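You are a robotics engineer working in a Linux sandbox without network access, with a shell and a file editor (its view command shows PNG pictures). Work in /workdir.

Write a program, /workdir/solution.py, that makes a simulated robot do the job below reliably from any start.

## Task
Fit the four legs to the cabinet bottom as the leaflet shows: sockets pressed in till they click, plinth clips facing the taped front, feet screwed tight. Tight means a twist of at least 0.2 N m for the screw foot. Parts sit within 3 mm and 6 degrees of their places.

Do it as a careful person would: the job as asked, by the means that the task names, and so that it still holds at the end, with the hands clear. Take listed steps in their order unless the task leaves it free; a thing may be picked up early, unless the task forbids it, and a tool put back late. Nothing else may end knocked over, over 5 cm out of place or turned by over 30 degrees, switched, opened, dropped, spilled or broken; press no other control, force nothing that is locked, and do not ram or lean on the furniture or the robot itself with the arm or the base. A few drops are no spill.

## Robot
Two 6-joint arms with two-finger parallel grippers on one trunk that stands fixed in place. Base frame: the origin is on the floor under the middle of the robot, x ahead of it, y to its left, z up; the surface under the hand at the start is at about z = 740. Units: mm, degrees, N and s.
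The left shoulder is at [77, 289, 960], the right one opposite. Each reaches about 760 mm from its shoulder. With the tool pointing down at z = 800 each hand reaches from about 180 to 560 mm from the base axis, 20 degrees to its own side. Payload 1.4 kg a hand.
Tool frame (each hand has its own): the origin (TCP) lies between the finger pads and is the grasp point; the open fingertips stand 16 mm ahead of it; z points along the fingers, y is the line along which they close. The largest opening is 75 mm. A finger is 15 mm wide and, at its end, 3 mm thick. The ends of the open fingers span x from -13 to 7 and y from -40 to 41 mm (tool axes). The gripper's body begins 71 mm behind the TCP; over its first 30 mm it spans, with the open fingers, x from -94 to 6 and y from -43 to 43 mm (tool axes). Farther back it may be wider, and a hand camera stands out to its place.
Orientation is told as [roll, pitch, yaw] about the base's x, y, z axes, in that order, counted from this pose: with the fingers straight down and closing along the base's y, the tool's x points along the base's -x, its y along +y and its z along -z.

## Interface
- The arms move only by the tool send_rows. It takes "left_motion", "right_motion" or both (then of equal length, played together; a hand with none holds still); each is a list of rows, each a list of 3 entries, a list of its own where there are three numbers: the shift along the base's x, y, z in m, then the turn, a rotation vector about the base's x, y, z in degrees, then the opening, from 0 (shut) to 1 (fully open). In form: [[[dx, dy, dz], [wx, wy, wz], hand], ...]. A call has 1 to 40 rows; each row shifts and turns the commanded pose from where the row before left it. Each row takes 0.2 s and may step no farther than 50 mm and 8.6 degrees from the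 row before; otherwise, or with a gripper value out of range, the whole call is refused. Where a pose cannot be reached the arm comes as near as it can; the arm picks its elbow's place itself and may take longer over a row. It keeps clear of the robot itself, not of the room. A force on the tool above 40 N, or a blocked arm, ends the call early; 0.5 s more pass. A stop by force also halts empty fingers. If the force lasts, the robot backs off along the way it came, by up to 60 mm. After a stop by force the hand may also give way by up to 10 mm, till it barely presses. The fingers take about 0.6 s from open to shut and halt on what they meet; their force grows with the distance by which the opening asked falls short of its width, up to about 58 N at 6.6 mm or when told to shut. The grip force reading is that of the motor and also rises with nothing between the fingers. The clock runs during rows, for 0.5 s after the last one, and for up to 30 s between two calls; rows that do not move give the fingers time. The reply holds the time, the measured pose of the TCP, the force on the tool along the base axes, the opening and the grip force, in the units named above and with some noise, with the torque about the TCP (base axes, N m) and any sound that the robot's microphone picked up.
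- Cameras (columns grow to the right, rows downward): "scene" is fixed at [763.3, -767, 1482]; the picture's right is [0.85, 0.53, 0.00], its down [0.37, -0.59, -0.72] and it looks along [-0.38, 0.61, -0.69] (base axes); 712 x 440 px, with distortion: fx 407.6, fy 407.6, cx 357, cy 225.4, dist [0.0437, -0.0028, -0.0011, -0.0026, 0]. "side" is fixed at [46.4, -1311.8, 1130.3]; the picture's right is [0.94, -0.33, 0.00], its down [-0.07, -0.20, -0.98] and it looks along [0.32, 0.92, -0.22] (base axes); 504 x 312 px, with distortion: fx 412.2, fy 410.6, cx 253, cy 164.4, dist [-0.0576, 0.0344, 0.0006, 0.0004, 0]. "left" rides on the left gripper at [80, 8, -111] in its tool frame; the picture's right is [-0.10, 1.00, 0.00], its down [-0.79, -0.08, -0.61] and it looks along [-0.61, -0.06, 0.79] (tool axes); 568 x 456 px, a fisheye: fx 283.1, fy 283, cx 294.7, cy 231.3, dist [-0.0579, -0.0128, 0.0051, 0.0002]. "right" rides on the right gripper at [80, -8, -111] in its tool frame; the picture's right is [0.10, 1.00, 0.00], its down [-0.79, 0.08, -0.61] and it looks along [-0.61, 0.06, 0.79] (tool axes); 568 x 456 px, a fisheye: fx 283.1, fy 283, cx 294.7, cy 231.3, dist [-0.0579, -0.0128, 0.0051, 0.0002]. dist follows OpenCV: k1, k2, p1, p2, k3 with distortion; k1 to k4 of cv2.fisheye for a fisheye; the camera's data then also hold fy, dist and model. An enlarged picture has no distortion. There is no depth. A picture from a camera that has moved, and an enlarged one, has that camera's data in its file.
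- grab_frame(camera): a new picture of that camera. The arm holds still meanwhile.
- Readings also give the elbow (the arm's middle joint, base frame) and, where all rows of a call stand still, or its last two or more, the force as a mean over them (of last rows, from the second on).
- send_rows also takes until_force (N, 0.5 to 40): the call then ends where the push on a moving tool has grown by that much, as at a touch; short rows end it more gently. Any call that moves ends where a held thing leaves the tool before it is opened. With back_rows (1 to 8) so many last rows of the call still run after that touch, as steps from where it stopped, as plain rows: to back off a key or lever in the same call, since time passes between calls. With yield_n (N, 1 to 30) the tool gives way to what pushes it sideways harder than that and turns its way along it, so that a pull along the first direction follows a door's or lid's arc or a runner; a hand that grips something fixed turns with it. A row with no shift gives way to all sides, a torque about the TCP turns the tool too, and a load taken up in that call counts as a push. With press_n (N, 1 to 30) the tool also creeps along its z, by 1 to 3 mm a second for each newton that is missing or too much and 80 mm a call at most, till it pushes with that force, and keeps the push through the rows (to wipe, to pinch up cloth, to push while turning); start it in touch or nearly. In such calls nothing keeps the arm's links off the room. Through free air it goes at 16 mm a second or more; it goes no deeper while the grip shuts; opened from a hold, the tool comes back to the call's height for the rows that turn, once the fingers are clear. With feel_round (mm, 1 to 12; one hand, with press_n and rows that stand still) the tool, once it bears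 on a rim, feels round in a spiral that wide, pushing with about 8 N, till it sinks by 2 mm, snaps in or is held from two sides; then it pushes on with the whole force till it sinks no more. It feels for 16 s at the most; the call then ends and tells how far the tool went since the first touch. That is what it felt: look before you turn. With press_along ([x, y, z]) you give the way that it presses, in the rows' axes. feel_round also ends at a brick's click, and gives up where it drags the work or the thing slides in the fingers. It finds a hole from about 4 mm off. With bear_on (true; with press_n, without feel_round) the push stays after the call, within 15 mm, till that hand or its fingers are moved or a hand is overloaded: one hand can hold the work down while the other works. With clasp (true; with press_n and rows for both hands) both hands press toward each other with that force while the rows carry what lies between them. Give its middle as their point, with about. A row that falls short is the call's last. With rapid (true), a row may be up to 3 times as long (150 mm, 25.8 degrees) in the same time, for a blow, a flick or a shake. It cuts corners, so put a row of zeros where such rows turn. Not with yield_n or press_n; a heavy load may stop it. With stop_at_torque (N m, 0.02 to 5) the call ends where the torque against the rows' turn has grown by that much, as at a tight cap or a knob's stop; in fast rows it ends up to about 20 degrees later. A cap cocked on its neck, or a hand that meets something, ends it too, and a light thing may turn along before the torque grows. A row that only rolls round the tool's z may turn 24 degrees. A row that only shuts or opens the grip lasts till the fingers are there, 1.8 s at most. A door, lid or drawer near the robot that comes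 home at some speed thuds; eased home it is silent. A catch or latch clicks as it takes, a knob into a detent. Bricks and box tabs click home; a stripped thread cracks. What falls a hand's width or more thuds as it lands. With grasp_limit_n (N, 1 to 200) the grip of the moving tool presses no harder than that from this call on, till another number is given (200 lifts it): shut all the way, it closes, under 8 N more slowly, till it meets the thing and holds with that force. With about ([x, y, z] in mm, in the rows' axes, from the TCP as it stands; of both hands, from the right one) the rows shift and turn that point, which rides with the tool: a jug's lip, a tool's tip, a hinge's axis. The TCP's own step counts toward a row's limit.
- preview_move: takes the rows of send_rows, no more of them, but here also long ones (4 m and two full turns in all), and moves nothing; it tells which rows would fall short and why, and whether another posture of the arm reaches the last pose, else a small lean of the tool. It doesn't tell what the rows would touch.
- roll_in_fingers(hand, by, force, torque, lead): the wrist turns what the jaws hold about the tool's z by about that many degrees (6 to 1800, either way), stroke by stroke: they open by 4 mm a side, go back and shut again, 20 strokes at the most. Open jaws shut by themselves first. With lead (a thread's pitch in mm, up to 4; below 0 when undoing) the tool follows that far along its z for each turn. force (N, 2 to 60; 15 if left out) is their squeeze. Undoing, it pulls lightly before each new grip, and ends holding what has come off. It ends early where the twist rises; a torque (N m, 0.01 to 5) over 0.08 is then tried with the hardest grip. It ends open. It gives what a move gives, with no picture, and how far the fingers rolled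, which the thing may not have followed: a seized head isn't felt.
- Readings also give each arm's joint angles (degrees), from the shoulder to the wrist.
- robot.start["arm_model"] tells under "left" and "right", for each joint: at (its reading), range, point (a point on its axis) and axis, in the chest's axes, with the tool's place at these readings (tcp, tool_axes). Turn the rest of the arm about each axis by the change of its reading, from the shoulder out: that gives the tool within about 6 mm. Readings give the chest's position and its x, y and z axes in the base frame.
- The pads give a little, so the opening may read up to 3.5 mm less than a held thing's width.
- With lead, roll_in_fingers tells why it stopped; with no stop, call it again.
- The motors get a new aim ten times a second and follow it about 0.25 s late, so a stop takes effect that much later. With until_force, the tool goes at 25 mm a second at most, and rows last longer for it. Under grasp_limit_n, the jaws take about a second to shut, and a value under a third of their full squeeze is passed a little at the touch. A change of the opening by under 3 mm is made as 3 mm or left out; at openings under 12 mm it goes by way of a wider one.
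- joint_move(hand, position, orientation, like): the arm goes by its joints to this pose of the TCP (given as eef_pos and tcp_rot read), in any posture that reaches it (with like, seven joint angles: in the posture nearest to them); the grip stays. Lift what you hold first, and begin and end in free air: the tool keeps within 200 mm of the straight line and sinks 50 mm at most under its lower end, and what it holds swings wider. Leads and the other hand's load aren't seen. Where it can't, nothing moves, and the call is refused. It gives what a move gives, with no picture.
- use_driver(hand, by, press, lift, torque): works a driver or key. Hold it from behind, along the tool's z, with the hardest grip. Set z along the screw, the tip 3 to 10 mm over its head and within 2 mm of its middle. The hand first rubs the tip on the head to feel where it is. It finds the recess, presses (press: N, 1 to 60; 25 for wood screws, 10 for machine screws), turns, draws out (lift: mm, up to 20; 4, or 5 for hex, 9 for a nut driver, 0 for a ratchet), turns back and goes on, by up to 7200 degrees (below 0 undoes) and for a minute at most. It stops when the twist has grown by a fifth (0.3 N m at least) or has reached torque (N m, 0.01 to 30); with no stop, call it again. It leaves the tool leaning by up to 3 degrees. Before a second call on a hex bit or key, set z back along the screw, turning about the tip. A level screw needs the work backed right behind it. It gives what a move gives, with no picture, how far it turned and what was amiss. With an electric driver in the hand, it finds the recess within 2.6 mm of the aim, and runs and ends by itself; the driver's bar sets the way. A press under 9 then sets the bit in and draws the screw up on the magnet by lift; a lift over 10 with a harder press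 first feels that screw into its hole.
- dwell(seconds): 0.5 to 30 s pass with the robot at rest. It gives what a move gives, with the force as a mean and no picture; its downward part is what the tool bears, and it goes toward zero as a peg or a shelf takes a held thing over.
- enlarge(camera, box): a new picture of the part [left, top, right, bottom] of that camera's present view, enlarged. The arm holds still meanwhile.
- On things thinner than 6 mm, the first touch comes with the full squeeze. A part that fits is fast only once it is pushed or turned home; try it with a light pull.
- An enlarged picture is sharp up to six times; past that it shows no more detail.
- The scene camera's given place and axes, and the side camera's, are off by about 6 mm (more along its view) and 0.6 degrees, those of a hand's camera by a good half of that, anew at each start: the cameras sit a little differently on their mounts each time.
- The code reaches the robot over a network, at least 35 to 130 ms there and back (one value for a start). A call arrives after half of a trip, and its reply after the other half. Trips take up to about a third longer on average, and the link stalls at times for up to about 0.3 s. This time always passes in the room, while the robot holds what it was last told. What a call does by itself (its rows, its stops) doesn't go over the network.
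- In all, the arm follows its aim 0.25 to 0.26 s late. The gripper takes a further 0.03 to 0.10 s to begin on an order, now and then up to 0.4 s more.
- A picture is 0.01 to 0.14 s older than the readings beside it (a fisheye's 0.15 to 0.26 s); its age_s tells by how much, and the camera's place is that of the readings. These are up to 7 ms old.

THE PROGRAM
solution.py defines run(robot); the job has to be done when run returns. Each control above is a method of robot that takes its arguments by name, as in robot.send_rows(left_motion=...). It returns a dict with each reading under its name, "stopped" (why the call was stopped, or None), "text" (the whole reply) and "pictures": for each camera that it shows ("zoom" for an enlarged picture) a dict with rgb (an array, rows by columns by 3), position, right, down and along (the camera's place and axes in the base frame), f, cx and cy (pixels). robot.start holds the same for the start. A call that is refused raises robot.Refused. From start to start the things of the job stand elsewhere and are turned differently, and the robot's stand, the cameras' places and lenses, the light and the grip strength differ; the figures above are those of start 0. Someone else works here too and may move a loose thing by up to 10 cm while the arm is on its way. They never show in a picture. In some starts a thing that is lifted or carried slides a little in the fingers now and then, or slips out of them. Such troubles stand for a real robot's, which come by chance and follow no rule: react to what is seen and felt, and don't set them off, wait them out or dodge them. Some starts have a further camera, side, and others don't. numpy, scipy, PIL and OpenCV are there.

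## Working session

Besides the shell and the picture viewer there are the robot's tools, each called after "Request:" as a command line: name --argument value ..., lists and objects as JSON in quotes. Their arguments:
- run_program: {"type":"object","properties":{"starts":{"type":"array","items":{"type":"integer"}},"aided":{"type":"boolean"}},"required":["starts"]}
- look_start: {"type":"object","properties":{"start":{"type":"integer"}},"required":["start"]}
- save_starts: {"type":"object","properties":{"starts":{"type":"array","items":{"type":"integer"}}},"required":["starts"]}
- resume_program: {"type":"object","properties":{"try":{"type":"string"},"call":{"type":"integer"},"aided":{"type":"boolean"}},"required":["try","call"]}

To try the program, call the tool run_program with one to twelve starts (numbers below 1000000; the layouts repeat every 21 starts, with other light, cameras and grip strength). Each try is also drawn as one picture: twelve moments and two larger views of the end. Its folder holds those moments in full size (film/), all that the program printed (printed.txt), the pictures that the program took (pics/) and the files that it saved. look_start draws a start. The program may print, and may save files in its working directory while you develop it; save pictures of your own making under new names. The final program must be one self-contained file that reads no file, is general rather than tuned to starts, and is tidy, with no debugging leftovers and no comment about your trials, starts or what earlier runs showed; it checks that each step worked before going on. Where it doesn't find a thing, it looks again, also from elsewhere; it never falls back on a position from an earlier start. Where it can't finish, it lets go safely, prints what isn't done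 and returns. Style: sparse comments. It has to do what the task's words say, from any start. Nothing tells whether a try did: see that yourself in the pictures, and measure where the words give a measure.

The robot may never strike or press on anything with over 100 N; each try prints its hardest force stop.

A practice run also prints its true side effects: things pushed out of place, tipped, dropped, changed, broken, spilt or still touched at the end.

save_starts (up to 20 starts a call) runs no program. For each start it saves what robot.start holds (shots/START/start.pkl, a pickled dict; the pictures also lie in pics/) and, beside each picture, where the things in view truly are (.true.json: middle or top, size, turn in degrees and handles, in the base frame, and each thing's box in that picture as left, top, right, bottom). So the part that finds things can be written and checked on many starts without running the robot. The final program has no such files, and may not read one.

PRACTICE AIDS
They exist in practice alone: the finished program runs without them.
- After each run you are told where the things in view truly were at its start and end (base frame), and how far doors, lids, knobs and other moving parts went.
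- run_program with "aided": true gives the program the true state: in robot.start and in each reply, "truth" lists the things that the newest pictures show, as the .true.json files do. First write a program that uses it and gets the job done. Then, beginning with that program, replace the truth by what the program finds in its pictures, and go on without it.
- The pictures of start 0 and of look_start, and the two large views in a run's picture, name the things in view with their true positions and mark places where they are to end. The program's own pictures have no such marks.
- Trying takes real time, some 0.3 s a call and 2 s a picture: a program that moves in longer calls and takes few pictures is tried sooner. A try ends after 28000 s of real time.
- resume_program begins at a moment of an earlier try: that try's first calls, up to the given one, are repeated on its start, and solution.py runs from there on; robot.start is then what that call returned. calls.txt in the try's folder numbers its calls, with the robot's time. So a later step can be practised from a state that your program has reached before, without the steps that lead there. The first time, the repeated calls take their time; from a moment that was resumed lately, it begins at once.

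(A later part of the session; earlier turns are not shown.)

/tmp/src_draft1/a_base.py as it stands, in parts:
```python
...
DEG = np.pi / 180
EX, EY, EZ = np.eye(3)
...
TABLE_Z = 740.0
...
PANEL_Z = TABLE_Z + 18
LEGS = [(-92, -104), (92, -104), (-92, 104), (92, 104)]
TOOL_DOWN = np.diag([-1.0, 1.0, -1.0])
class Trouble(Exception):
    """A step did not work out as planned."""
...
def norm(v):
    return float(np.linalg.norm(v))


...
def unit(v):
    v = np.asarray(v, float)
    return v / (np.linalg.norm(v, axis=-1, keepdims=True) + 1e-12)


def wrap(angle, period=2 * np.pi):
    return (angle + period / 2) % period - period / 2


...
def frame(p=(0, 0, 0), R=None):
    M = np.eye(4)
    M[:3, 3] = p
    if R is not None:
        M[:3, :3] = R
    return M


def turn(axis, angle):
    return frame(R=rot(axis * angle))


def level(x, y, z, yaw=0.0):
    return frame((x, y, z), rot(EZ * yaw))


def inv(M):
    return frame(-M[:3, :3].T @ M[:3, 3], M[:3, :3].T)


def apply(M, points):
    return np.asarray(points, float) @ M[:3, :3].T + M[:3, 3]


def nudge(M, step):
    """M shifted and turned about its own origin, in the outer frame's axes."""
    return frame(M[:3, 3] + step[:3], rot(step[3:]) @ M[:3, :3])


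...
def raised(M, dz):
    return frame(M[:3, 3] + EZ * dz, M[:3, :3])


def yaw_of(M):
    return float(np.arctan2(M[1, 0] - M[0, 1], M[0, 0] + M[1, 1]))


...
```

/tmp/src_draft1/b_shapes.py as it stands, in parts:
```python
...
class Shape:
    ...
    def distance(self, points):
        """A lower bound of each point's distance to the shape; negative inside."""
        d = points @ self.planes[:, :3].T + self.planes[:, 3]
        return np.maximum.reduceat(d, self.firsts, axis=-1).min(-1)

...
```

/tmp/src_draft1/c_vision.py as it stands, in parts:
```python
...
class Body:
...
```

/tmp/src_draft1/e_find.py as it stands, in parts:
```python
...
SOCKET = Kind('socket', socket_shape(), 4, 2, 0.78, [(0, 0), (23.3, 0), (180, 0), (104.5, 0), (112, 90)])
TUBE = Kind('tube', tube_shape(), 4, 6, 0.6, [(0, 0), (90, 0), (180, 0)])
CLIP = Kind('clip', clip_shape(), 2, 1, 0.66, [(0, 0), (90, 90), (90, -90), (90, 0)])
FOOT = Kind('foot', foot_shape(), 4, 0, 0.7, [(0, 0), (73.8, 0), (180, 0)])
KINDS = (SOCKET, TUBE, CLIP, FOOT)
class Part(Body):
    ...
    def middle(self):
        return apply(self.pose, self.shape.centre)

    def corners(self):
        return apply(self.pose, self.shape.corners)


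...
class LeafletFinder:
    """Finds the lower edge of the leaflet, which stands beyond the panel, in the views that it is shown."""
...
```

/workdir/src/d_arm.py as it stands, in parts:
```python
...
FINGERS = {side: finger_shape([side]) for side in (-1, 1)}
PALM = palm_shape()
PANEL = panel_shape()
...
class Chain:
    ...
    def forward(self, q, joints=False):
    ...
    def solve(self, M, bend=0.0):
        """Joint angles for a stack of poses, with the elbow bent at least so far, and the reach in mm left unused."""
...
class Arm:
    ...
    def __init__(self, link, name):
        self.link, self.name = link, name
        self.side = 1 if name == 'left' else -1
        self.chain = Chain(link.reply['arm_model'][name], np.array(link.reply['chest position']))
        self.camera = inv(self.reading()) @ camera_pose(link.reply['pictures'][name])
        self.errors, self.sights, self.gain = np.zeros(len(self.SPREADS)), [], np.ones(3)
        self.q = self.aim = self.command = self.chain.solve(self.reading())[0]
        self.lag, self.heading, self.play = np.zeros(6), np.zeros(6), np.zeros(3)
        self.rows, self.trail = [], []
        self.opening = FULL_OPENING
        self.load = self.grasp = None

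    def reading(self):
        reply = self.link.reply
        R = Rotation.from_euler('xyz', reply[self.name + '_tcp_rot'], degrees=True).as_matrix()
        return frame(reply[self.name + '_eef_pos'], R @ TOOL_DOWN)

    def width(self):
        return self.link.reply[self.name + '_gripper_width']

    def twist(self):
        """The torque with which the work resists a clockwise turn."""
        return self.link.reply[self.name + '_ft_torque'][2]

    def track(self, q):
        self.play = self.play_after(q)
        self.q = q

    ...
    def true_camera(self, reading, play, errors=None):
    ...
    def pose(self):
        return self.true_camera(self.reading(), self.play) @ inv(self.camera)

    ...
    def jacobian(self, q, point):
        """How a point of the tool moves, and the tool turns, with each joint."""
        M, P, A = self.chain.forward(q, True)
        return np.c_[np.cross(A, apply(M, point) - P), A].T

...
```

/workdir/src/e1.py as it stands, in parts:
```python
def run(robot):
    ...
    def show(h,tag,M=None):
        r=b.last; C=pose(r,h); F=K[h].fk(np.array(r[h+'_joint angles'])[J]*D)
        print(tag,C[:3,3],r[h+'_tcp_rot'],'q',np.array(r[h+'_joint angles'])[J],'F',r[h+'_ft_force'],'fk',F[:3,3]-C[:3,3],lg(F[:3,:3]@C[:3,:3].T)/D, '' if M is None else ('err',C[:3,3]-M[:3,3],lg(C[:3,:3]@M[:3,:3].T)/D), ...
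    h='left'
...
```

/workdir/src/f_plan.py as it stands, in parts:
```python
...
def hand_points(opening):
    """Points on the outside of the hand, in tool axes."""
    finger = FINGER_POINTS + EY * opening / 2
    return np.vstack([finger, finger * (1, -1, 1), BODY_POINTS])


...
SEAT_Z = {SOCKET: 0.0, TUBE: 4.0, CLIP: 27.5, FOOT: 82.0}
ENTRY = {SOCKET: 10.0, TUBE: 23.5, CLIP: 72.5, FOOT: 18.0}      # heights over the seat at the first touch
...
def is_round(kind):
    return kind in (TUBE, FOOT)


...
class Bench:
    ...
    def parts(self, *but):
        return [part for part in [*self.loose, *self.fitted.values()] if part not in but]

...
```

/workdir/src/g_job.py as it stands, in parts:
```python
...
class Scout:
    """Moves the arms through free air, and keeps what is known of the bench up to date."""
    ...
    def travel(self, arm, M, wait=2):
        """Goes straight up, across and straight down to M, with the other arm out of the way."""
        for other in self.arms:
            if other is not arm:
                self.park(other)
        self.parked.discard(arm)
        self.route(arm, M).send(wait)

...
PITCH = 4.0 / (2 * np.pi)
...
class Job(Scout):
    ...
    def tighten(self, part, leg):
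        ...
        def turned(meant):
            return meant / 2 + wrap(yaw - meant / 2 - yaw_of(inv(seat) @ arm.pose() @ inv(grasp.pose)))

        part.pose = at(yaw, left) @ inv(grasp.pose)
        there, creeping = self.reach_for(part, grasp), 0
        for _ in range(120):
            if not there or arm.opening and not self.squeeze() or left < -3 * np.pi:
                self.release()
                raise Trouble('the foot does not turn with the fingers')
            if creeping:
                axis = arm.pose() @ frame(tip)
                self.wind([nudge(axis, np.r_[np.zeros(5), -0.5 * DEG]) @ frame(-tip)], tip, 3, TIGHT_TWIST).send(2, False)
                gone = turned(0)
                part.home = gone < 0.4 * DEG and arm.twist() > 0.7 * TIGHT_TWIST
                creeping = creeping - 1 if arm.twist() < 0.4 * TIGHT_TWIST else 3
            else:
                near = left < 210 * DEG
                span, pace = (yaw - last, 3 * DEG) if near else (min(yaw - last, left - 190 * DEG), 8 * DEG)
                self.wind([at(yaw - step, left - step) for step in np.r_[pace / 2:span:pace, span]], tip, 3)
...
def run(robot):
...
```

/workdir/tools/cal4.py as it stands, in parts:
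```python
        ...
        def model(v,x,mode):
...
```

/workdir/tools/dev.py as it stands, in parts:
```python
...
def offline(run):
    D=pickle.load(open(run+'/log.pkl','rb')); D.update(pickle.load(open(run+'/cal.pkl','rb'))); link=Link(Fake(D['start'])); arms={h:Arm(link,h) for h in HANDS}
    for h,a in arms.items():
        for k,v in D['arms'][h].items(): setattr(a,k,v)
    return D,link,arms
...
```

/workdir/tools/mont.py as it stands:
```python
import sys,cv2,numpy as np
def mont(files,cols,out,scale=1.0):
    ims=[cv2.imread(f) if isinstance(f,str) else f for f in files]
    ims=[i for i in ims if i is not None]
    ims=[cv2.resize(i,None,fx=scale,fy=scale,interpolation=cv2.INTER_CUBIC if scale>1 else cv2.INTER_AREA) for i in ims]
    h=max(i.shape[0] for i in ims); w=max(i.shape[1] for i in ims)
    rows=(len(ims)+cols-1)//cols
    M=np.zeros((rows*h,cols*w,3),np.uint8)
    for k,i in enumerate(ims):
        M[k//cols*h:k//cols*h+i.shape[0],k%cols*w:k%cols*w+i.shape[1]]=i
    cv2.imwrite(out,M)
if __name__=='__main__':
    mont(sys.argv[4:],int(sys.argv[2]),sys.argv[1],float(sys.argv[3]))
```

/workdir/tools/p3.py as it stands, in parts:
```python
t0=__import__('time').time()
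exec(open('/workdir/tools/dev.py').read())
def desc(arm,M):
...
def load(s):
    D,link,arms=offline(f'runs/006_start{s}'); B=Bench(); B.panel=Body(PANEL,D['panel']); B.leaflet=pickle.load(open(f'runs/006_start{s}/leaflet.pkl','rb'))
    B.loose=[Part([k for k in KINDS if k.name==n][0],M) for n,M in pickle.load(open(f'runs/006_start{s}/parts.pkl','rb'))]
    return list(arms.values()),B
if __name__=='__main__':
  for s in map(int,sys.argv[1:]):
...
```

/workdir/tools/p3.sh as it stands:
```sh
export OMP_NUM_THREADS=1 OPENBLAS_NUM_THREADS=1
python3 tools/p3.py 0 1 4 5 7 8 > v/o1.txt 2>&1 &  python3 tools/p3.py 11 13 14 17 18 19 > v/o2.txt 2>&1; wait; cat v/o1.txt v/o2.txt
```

```bash
cd /workdir && python3 - <<'E'
p='src/g_job.py'; s=open(p).read()
a='''                raise Trouble('the foot does not turn with the fingers')
            if creeping:'''
assert a in s
s=s.replace(a,'''                raise Trouble('the foot does not turn with the fingers')
            yaw -= turned(0)
            if creeping:''')
open(p,'w').write(s)
E
cat > tools/fake.py <<'E'
"""A crude stand-in robot: ray-cast pictures, kinematic arms, floors under held parts."""
import os,sys,copy
os.environ.setdefault('OMP_NUM_THREADS','1'); os.environ.setdefault('OPENBLAS_NUM_THREADS','1')
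exec(open('/workdir/tools/dev.py').read())
cv2.setNumThreads(1)
COL={'black':(34,34,36),'grey':(105,108,112),'orange':(230,110,25),'white':(235,235,235),None:(20,20,20)}
class Refused(Exception): pass
def cast(shape,eye,rays):
    t=rays@(shape.centre-eye); near=np.flatnonzero((np.linalg.norm(eye+rays*t[:,None]-shape.centre,axis=1)<shape.radius)&(t>-shape.radius))
    T=np.full(len(near),1e9,np.float32); N=np.zeros((len(near),3),np.float32); R=rays[near].astype(np.float32)
    for a,b in zip(shape.firsts,shape.firsts[1:]+[len(shape.planes)]):
        P=shape.planes[a:b].astype(np.float32); s=R@P[:,:3].T+1e-9; tt=-(P[:,:3]@eye+P[:,3]).astype(np.float32)/s
        e=np.where(s<0,tt,-1e9); k=e.argmax(1); e=e.max(1); l=np.where(s>0,tt,1e9).min(1); hit=(e<l)&(e>1)&(e<T); T[hit]=e[hit]; N[hit]=P[k[hit],:3]
    return near,T,N
class FakeRobot:
    Refused=Refused
    def __init__(s,n,events=()):
        D,link,s.model=offline(f'runs/006_start{n}'); s.start=dict(D['start']); s.t=0; s.calls=0; s.pics=0; s.events=dict(events); s.lifts=0; s.warned={}
        s.panel=Body(PANEL,D['panel']); s.leaflet=pickle.load(open(f'runs/006_start{n}/leaflet.pkl','rb'))
        s.parts=[Part([k for k in KINDS if k.name==k0][0],M) for k0,M in pickle.load(open(f'runs/006_start{n}/parts.pkl','rb'))]
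        for p in s.parts: p.leg=None; p.snapped=False; p.screw=0; p.ground=(p.middle(),p.corners()[:,2].min())
        s.A={}
        for h,a in s.model.items():
            a.cmd=a.now=a.reading(); a.w=75; a.part=None; a.tw=0; s.A[h]=a
            v=link.whole[h]; uv=np.stack(np.meshgrid(np.arange(568.),np.arange(456.)),-1).reshape(-1,1,2)
            u=(uv[:,0]-v.centre)/v.focal; r=np.linalg.norm(u,axis=1); th=np.linspace(0,1.5,500); k=v.dist
            ang=np.interp(r,th*(1+th**2*(k[0]+th**2*(k[1]+th**2*(k[2]+th**2*k[3])))),th); a.rays=np.c_[unit(u)*np.sin(ang)[:,None],np.cos(ang)]; a.view=v
        s.rng=np.random.default_rng(1); s.heard=None
    def cam(s,a): return a.true_camera(a.now,a.play)
    def tool(s,a): return s.cam(a)@inv(a.camera)
    def reply(s,stopped=None):
        r=dict(stopped=stopped,text='',t=s.t); s.calls+=1
        if s.heard: r['heard']=s.heard; s.heard=None
        for h,a in s.A.items():
            r[h+'_eef_pos']=a.now[:3,3].round(1); r[h+'_tcp_rot']=Rotation.from_matrix(a.now[:3,:3]@TOOL_DOWN).as_euler('xyz',degrees=True).round(1)
            r[h+'_gripper_width']=a.w; r[h+'_ft_torque']=[0,0,a.tw]; r[h+'_ft_force']=[0,0,0]
        return r
    def render(s,a,rays,size):
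        C=s.cam(a); eye=C[:3,3]; R=rays@C[:3,:3].T; T=np.where(R[:,2]<-.01,(TABLE_Z-eye[2])/np.minimum(R[:,2],-.01),1e5); rgb=np.tile(np.float32([185,140,90]),(len(R),1))
        L=inv(s.leaflet); e=apply(L,eye); r=R@L[:3,:3].T; t=(1.8*e[0]-e[2])/(r[:,2]-1.8*r[:,0]+1e-9); X=e+r*t[:,None]; hit=(t>0)&(t<T)&(abs(X[:,1])<210)&(X[:,2]<260); T[hit]=t[hit]; rgb[hit]=225
        tool=s.tool(a)
        for b in [s.panel]+s.parts+[Body(FINGERS[k],tool@frame((0,k*a.w/2,0))) for k in(-1,1)]+[Body(PALM,tool)]:
            B=inv(b.pose); e=apply(B,eye); r=R@B[:3,:3].T; i,t,N=cast(b.shape,e,r); hit=t<T[i]; i,t,N=i[hit],t[hit],N[hit]; T[i]=t; N=N@b.pose[:3,:3].T
            c=np.float32(COL[b.shape.colour])*(0.68+0.4*(N@unit((.35,.25,.9))))[:,None]
            if b is s.panel:
                X=e+r[i]*t[:,None]; c[(abs(X[:,0])<50)&(abs(X[:,1]+132)<12)]=(235,225,40); c[np.hypot(abs(X[:,0])-92,abs(abs(X[:,1])-104)-16)<4]=(70,55,40)
            rgb[i]=c
        s.pics+=1; im=cv2.GaussianBlur(rgb.reshape(*size,3),(0,0),.7); return np.uint8((im+s.rng.normal(0,1.5,im.shape)).clip(0,255))
    def grab_frame(s,camera):
        a=s.A[camera]; r=s.reply(); r['pictures']={camera:dict(s.start['pictures'][camera],rgb=s.render(a,a.rays,(456,568)))}; return r
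    def enlarge(s,camera,box):
        a=s.A[camera]; l,t,r,b=box; assert 0<=l<r<=568 and 0<=t<b<=456,box
        G=a.rays.reshape(456,568,3)[t:b+1,l:r+1].reshape(-1,3); u=G[:,:2]/G[:,2:]; f=400/np.ptp(u,axis=0).max(); c=200-f*(u.min(0)+u.max(0))/2
        uv=np.stack(np.meshgrid(np.arange(400.),np.arange(400.)),-1).reshape(-1,2)
        return dict(stopped=None,text='',pictures={'zoom':dict(f=f,cx=c[0],cy=c[1],rgb=s.render(a,unit(np.c_[(uv-c)/f,np.ones(len(uv))]),(400,400)))})
    def warn(s,key,*m):
        if s.t-s.warned.get(key,-99)>8: print('  !! t%.0f'%s.t,key,*m)
        s.warned[key]=s.t
    def floor(s,p,push):
        """height of the origin at which p bears on something"""
        loc=inv(s.panel.pose)@p.pose; leg=min(LEGS,key=lambda l:norm(loc[:2,3]-l)); d=norm(loc[:2,3]-leg); k=p.kind; p.leg,was=None,p.leg
        below=[q.kind for q in s.parts if q.leg==leg and q is not p]
        if d<12 and loc[2,2]>.98 and (k is SOCKET or (SOCKET if k is TUBE else TUBE) in below):
            z=PANEL_Z+SEAT_Z[k]; fits=was or d<{SOCKET:1.6,TUBE:2,CLIP:2.5,FOOT:3}[k] and (k not in(SOCKET,TUBE) or abs(wrap(yaw_of(loc),2*np.pi/k.fold))<4*DEG)
            if not fits or p.pose[2,3]>z+ENTRY[k]: return z+ENTRY[k]
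            p.leg=leg
            if k is SOCKET and push>19 and not p.snapped: p.snapped=True; s.heard='snap'
            if k is FOOT: return z+max(0,15.5-PITCH*p.screw)
            return z+(max(3,7.8-.6*max(0,push-5)) if k is SOCKET and not p.snapped else 0)
        g=PANEL_Z if (abs(loc[:2,3])<(140,158)).all() else p.ground[1] if norm(p.middle()[:2]-p.ground[0][:2])<40 else TABLE_Z
        return p.pose[2,3]-p.corners()[:,2].min()+g
    def drop(s,p):
        f=s.floor(p,0); h=p.pose[2,3]-f
        if h>3: s.warn('drop',p.kind.name,'%.0f mm'%h)
        p.pose=raised(p.pose,-h)
        if p.leg: loc=inv(s.panel.pose)@p.pose; y=yaw_of(loc); p.pose=s.panel.pose@level(*p.leg,loc[2,3],y-wrap(y,2*np.pi/p.kind.fold) if p.kind in(SOCKET,TUBE) else y)
        else:
            def fitrest(r):
                up=p.pose[2,:3]; return abs(r[2,2]-up[2]) if is_round(p.kind) else norm(r[2,:3]-up)
            if min(map(fitrest,p.kind.rests))>.2: s.warn('unsteady',p.kind.name,p.pose[2,:3])
    def send_rows(s,left_motion=None,right_motion=None,until_force=None,stop_at_torque=None):
        h='left' if left_motion else 'right'; a=s.A[h]; rows=left_motion or right_motion; assert 1<=len(rows)<=40
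        for d,w,g in rows:
            if norm(d)>.05 or norm(w)>8.6 or not 0<=g<=1: raise Refused('row')
        tw0=a.tw; stopped=None
        for d,w,g in rows:
            s.t+=.2; a.cmd=nudge(a.cmd,np.r_[np.array(d)*1000,np.array(w)*DEG]); q,spare=a.chain.solve(a.cmd)
            if spare<-1 and not a.part or (q<a.chain.limits[:,0]-.01).any() or (q>a.chain.limits[:,1]+.01).any(): s.warn('reach',h,spare,q/DEG)
            F=np.zeros(6); p=a.part; old=a.now; want=q
            q=a.q+np.sign(q-a.q)*np.maximum(0,abs(q-a.q)-a.FRICTION); a.tw=0
            if p is not None:
                point=a.held_[:3,3]; was=p.pose
                for it in range(4):
                    a.now=a.chain.forward(q); p.pose=s.tool(a)@a.held_; J=a.jacobian(q,point); J[:3]/=1000; Cm=J@np.diag(1/a.STIFFNESS)@J.T
                    seat=p.leg; e=np.zeros(6); e[2]=(s.floor(p,F[2])-p.pose[2,3])/1000; act=[2] if e[2]>0 or F[2]>0 else []
                    if p.leg: e[:2]=(apply(s.panel.pose,(*p.leg,0))-p.pose[:3,3])[:2]/1000; act+=[0,1,3,4]; e[3:5]=np.cross(p.pose[:3,2],EZ)[:2]
                    elif act: e[:2]=(was[:2,3]-p.pose[:2,3])/1000; e[3:5]=np.cross(p.pose[:3,2],was[:3,2])[:2]; act+=[0,1,3,4]
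                    dy=wrap(yaw_of(was)-yaw_of(p.pose))
                    if p.leg and p.kind is FOOT and (PITCH*(p.screw+dy)>15.5 or F[5]>0): e[5]=p.screw+dy-15.5/PITCH; act+=[5]
                    if act:
                        dF=np.zeros(6); dF[act]=np.linalg.solve(Cm[np.ix_(act,act)],e[act]); F+=dF; q=q+J.T@dF/a.STIFFNESS
                a.now=a.chain.forward(q); p.pose=s.tool(a)@a.held_
                if p.leg and p.kind is FOOT: p.screw=max(0,p.screw+wrap(yaw_of(was)-yaw_of(p.pose))); a.tw=F[5]; p.most=max(getattr(p,'most',0),F[5])
                if F[2]>40 or norm(F[:2])>12: s.warn('force',F)
                if not p.leg and p.pose[2,3]>was[2,3]+2 and p.pose[2,3]>860 and s.events.get(s.lifts)=='slip':
                    del s.events[s.lifts]; print('  ** slip'); a.part=None; p.pose=level(*p.middle()[:2],800,1.)@p.kind.rests[1]; s.drop(p); a.w=0; stopped='the thing left the tool'
                if not p.leg and p.pose[2,3]>860 and s.events.get(s.lifts)=='slide':
                    del s.events[s.lifts]; print('  ** slide'); a.held_=frame((0,0,3))@turn(EY,9*DEG)@a.held_
            a.now=a.chain.forward(q); a.track(q); tool=s.tool(a)
            if not a.part and g>0 and s.events.get(s.lifts)=='move':
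                for p in s.parts:
                    if not p.leg and norm(p.middle()-tool[:3,3])<85 and s.lifts in s.events:
                        for _ in range(99):
                            M=nudge(p.pose,np.r_[s.rng.uniform(-70,70,2),0,0,0,.6])
                            if norm(M[:2,3]-p.pose[:2,3])>45 and all(norm(M[:2,3]-o.pose[:2,3])>80 for o in s.parts if o is not p) and norm(M[:2,3]-s.panel.pose[:2,3])>230: p.pose=M; s.drop(p); break
                        del s.events[s.lifts]; print('  ** moved',p.kind.name)
            if s.events.get(s.lifts)=='panel' and a.part:
                del s.events[s.lifts]; ch=nudge(s.panel.pose,np.r_[-25,30,0,0,0,.1])@inv(s.panel.pose); print('  ** panel moved')
                for b in [s.panel]+[p for p in s.parts if p.leg]: b.pose=ch@b.pose
            if g*75>a.w+1:
                s.t+=.4; a.w=g*75
                if a.part: s.drop(a.part); a.part=None
            elif g*75<a.w-1 and not a.part:
                s.t+=.4; wide=a.w; a.w=g*75
                for p in s.parts:
                    X=apply(inv(tool)@p.pose,p.shape.points); m=(abs(X[:,0]+3)<12)&(X[:,2]>-25)&(X[:,2]<14)&(abs(X[:,1])<wide/2+1)
                    if m.any() and np.ptp(X[m,1])>a.w:
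                        a.w=np.ptp(X[m,1])-1.3; a.part=p; a.held_=inv(tool)@p.pose
                        if not p.leg: a.held_[1,3]-=(X[m,1].max()+X[m,1].min())/2; s.lifts+=1
            pts=apply(tool,hand_points(a.w+1.5))
            for b in s.parts+[s.panel]:
                if b is not a.part and norm(b.pose[:3,3]-tool[:3,3])<400:
                    if b.shape.distance(apply(inv(b.pose),pts)).min()<-.5: s.warn('hand hits '+(b.kind.name if b is not s.panel else 'panel'),tool[:3,3])
                    if a.part and not a.part.leg and b.shape.distance(apply(inv(b.pose)@a.part.pose,a.part.kind.filling)).min()<-1.5: s.warn('load hits '+(b.kind.name if b is not s.panel else 'panel'),tool[:3,3])
            X=apply(inv(s.leaflet),pts)
            if ((1.8*X[:,0]>X[:,2])&(abs(X[:,1])<210)).any(): s.warn('leaflet/table')
            o=s.A['left' if h=='right' else 'right']
            if norm(s.tool(o)[:3,3]-tool[:3,3])<200: s.warn('other arm')
            if stop_at_torque and a.tw-tw0>stop_at_torque: stopped='torque'
            if stopped: a.cmd=a.now; break
        s.t+=.6; return s.reply(stopped)
if __name__=='__main__':
    n=int(sys.argv[1]); ev=[(int(e.split(':')[0]),e.split(':')[1]) for e in sys.argv[2:] if ':' in e]; t0=time.time()
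    R=FakeRobot(n,ev)
    if 'quick' in sys.argv:
        def prepare(self):
            B=self.bench; B.panel=Body(PANEL,R.panel.pose); B.leaflet=R.leaflet; B.loose=[Part(p.kind,p.pose) for p in R.parts]; self.leaflet_finder=LeafletFinder(B.panel)
            for a in self.arms: m=R.model[a.name]; a.errors,a.camera=m.errors,m.camera
        Scout.prepare=prepare
    _i=Job.install
    def install(self,k,l):
        t,c,p,w=R.t,R.calls,R.pics,time.time(); _i(self,k,l); print(k.name,l,'sim %.0f calls %d pics %d cpu %.0f'%(R.t-t,R.calls-c,R.pics-p,time.time()-w),flush=True)
    Job.install=install
    run(R)
    for p in R.parts:
        loc=inv(R.panel.pose)@p.pose
        if not p.leg or abs(loc[2,3]-SEAT_Z[p.kind])>.5 or p.kind is CLIP and abs(yaw_of(loc))>3*DEG or p.kind is FOOT and not .4<p.most<.9: print('BAD',p.kind.name,p.leg,loc[:3,3],yaw_of(loc)/DEG,getattr(p,'most',0))
    print('END',n,'sim %.0f calls %d pics %d cpu %.0f'%(R.t,R.calls,R.pics,time.time()-t0))
E
(timeout 550 python3 tools/fake.py 0 quick > /tmp/f0.txt 2>&1 &  timeout 550 python3 tools/fake.py 7 > /tmp/f7.txt 2>&1; wait); tail -n 40 /tmp/f0.txt /tmp/f7.txt | cut -c1-200
```

```text
==> /tmp/f0.txt <==
socket (-92, -104) sim 23 calls 12 pics 3 cpu 3
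  !! t55 drop socket 7 mm
socket (-92, 104) sim 35 calls 19 pics 3 cpu 4
socket (92, -104) sim 27 calls 13 pics 3 cpu 4
socket (92, 104) sim 25 calls 12 pics 3 cpu 4
  !! t130 drop tube 21 mm
  !! t152 force [-12.42   3.     1.18  -0.72  -3.3    0.  ]
  !! t153 load hits socket [546.99 113.4  809.11]
tube at (-92, -104): it is not on its leg.
  !! t345 load hits tube [560.87 100.82 877.21]
  !! t345 hand hits tube [557.91 106.11 862.52]
  !! t352 force [19.69 15.88 20.57 -5.16  6.25  0.  ]
  !! t354 drop tube 21 mm
  !! t362 force [-37.39 -30.84  -3.81   8.58 -10.38   0.  ]
  !! t363 load hits tube [558.26 108.14 846.3 ]
  !! t365 drop tube 20 mm
  !! t372 load hits socket [557.97 107.6  823.1 ]
tube (-92, -104) sim 269 calls 158 pics 60 cpu 74
  !! t411 hand hits tube [467.76  84.23 815.12]
tube (-92, 104) sim 52 calls 21 pics 5 cpu 8
  !! t466 hand hits tube [417.71  35.47 794.25]
tube (92, -104) sim 56 calls 22 pics 5 cpu 7
tube at (92, 104): none is in sight.
tube at (92, 104): none is in sight.
tube at (92, 104): none is in sight.
tube at (92, 104): none is in sight.
tube at (92, 104): none is in sight.
  !! t1340 reach right 56.95727377594358 [ -6.78 -10.16  68.15  90.62  95.55  11.85]
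tube at (92, 104): none is in sight.
tube at (92, 104): none is in sight.
Giving up: the tube at (92, 104) could not be fitted.
Not done: tube at (92, 104), clip at (-92, -104), clip at (92, -104), foot at (-92, -104), foot at (92, -104), foot at (-92, 104), foot at (92, 104)
BAD clip None [ 117.64 -344.61   -8.22] 103.62595441070566 0
BAD clip None [  94.97 -251.76   -9.59] 103.70567682846136 0
BAD foot None [ 25.87 432.26   0.17] 89.3729679610104 0
BAD foot None [119.72 327.9   -9.43] -167.153456610853 0
BAD foot None [-77.15 317.25  -8.73] -169.43841868031691 0
BAD foot None [-113.91  492.93  -18.37] 179.497840220585 0
BAD tube None [ -76.83 -103.06    0.88] -69.08079119160281 0
END 0 sim 1528 calls 905 pics 370 cpu 421

==> /tmp/f7.txt <==
socket at (92, 104): it does not go in.
socket at (92, 104): it does not go in.
socket at (92, 104): it does not go in.
socket at (92, 104): it does not go in.
socket at (92, 104): it does not go in.
socket at (92, 104): it does not go in.
socket at (92, 104): it has to be taken anew.
socket at (92, 104): it does not go in.
socket at (92, 104): it does not go in.
socket at (92, 104): it does not go in.
socket at (92, 104): it does not go in.
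socket at (92, 104): it does not go in.
socket at (92, 104): it does not go in.
socket at (92, 104): it does not go in.
socket at (92, 104): it has to be taken anew.
  !! t806 force [11.85  8.15  6.43 -0.85  1.48  0.  ]
socket at (92, 104): it does not go in.
  !! t817 force [-10.28  -8.93   6.64   1.48  -3.06   0.  ]
socket at (92, 104): it does not go in.
  !! t837 force [12.46  7.59  6.41 -0.76  1.62  0.  ]
socket at (92, 104): it does not go in.
  !! t848 force [-9.64 -7.19  6.05  1.07 -2.34  0.  ]
socket at (92, 104): it does not go in.
Giving up: the socket at (92, 104) could not be fitted.
Not done: socket at (-92, -104), socket at (92, -104), socket at (-92, 104), socket at (92, 104), tube at (-92, -104), tube at (92, -104), tube at (-92, 104), tube at (92, 104), clip at (-92, -104), c
BAD socket None [-273.72    3.72    2.25] -177.39287582953767 0
BAD socket None [-372.64   97.54    2.89] -177.73973734488177 0
BAD clip None [-363.29  -90.22   -8.72] 2.5419392305000588 0
BAD socket None [   4.01 -102.9    10.4 ] -164.87508528412096 0
BAD socket None [-277.87  101.58    2.97] -177.2516257198701 0
BAD clip None [-269.35  -85.48  -11.72] 2.4986936829559427 0
BAD tube None [ 234.51 -222.79  -18.32] 101.5327491684985 0
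BAD tube None [ 240.85 -160.45   -8.75] 57.88222767967928 0
BAD tube None [ 319.82 -100.77   -8.92] 159.38977630767891 0
BAD foot None [ 383.21 -205.04   -9.9 ] 88.47186156077179 0
BAD tube None [255.89 102.61  -0.2 ] 102.52482454092991 0
BAD foot None [327.15 -35.81  -8.79] 97.93052910707317 0
BAD foot None [519.38 -43.7  -18.29] 89.16946152555363 0
BAD foot None [405.18 -67.83  -9.07] 86.17303971136845 0
END 7 sim 870 calls 416 pics 82 cpu 150
```

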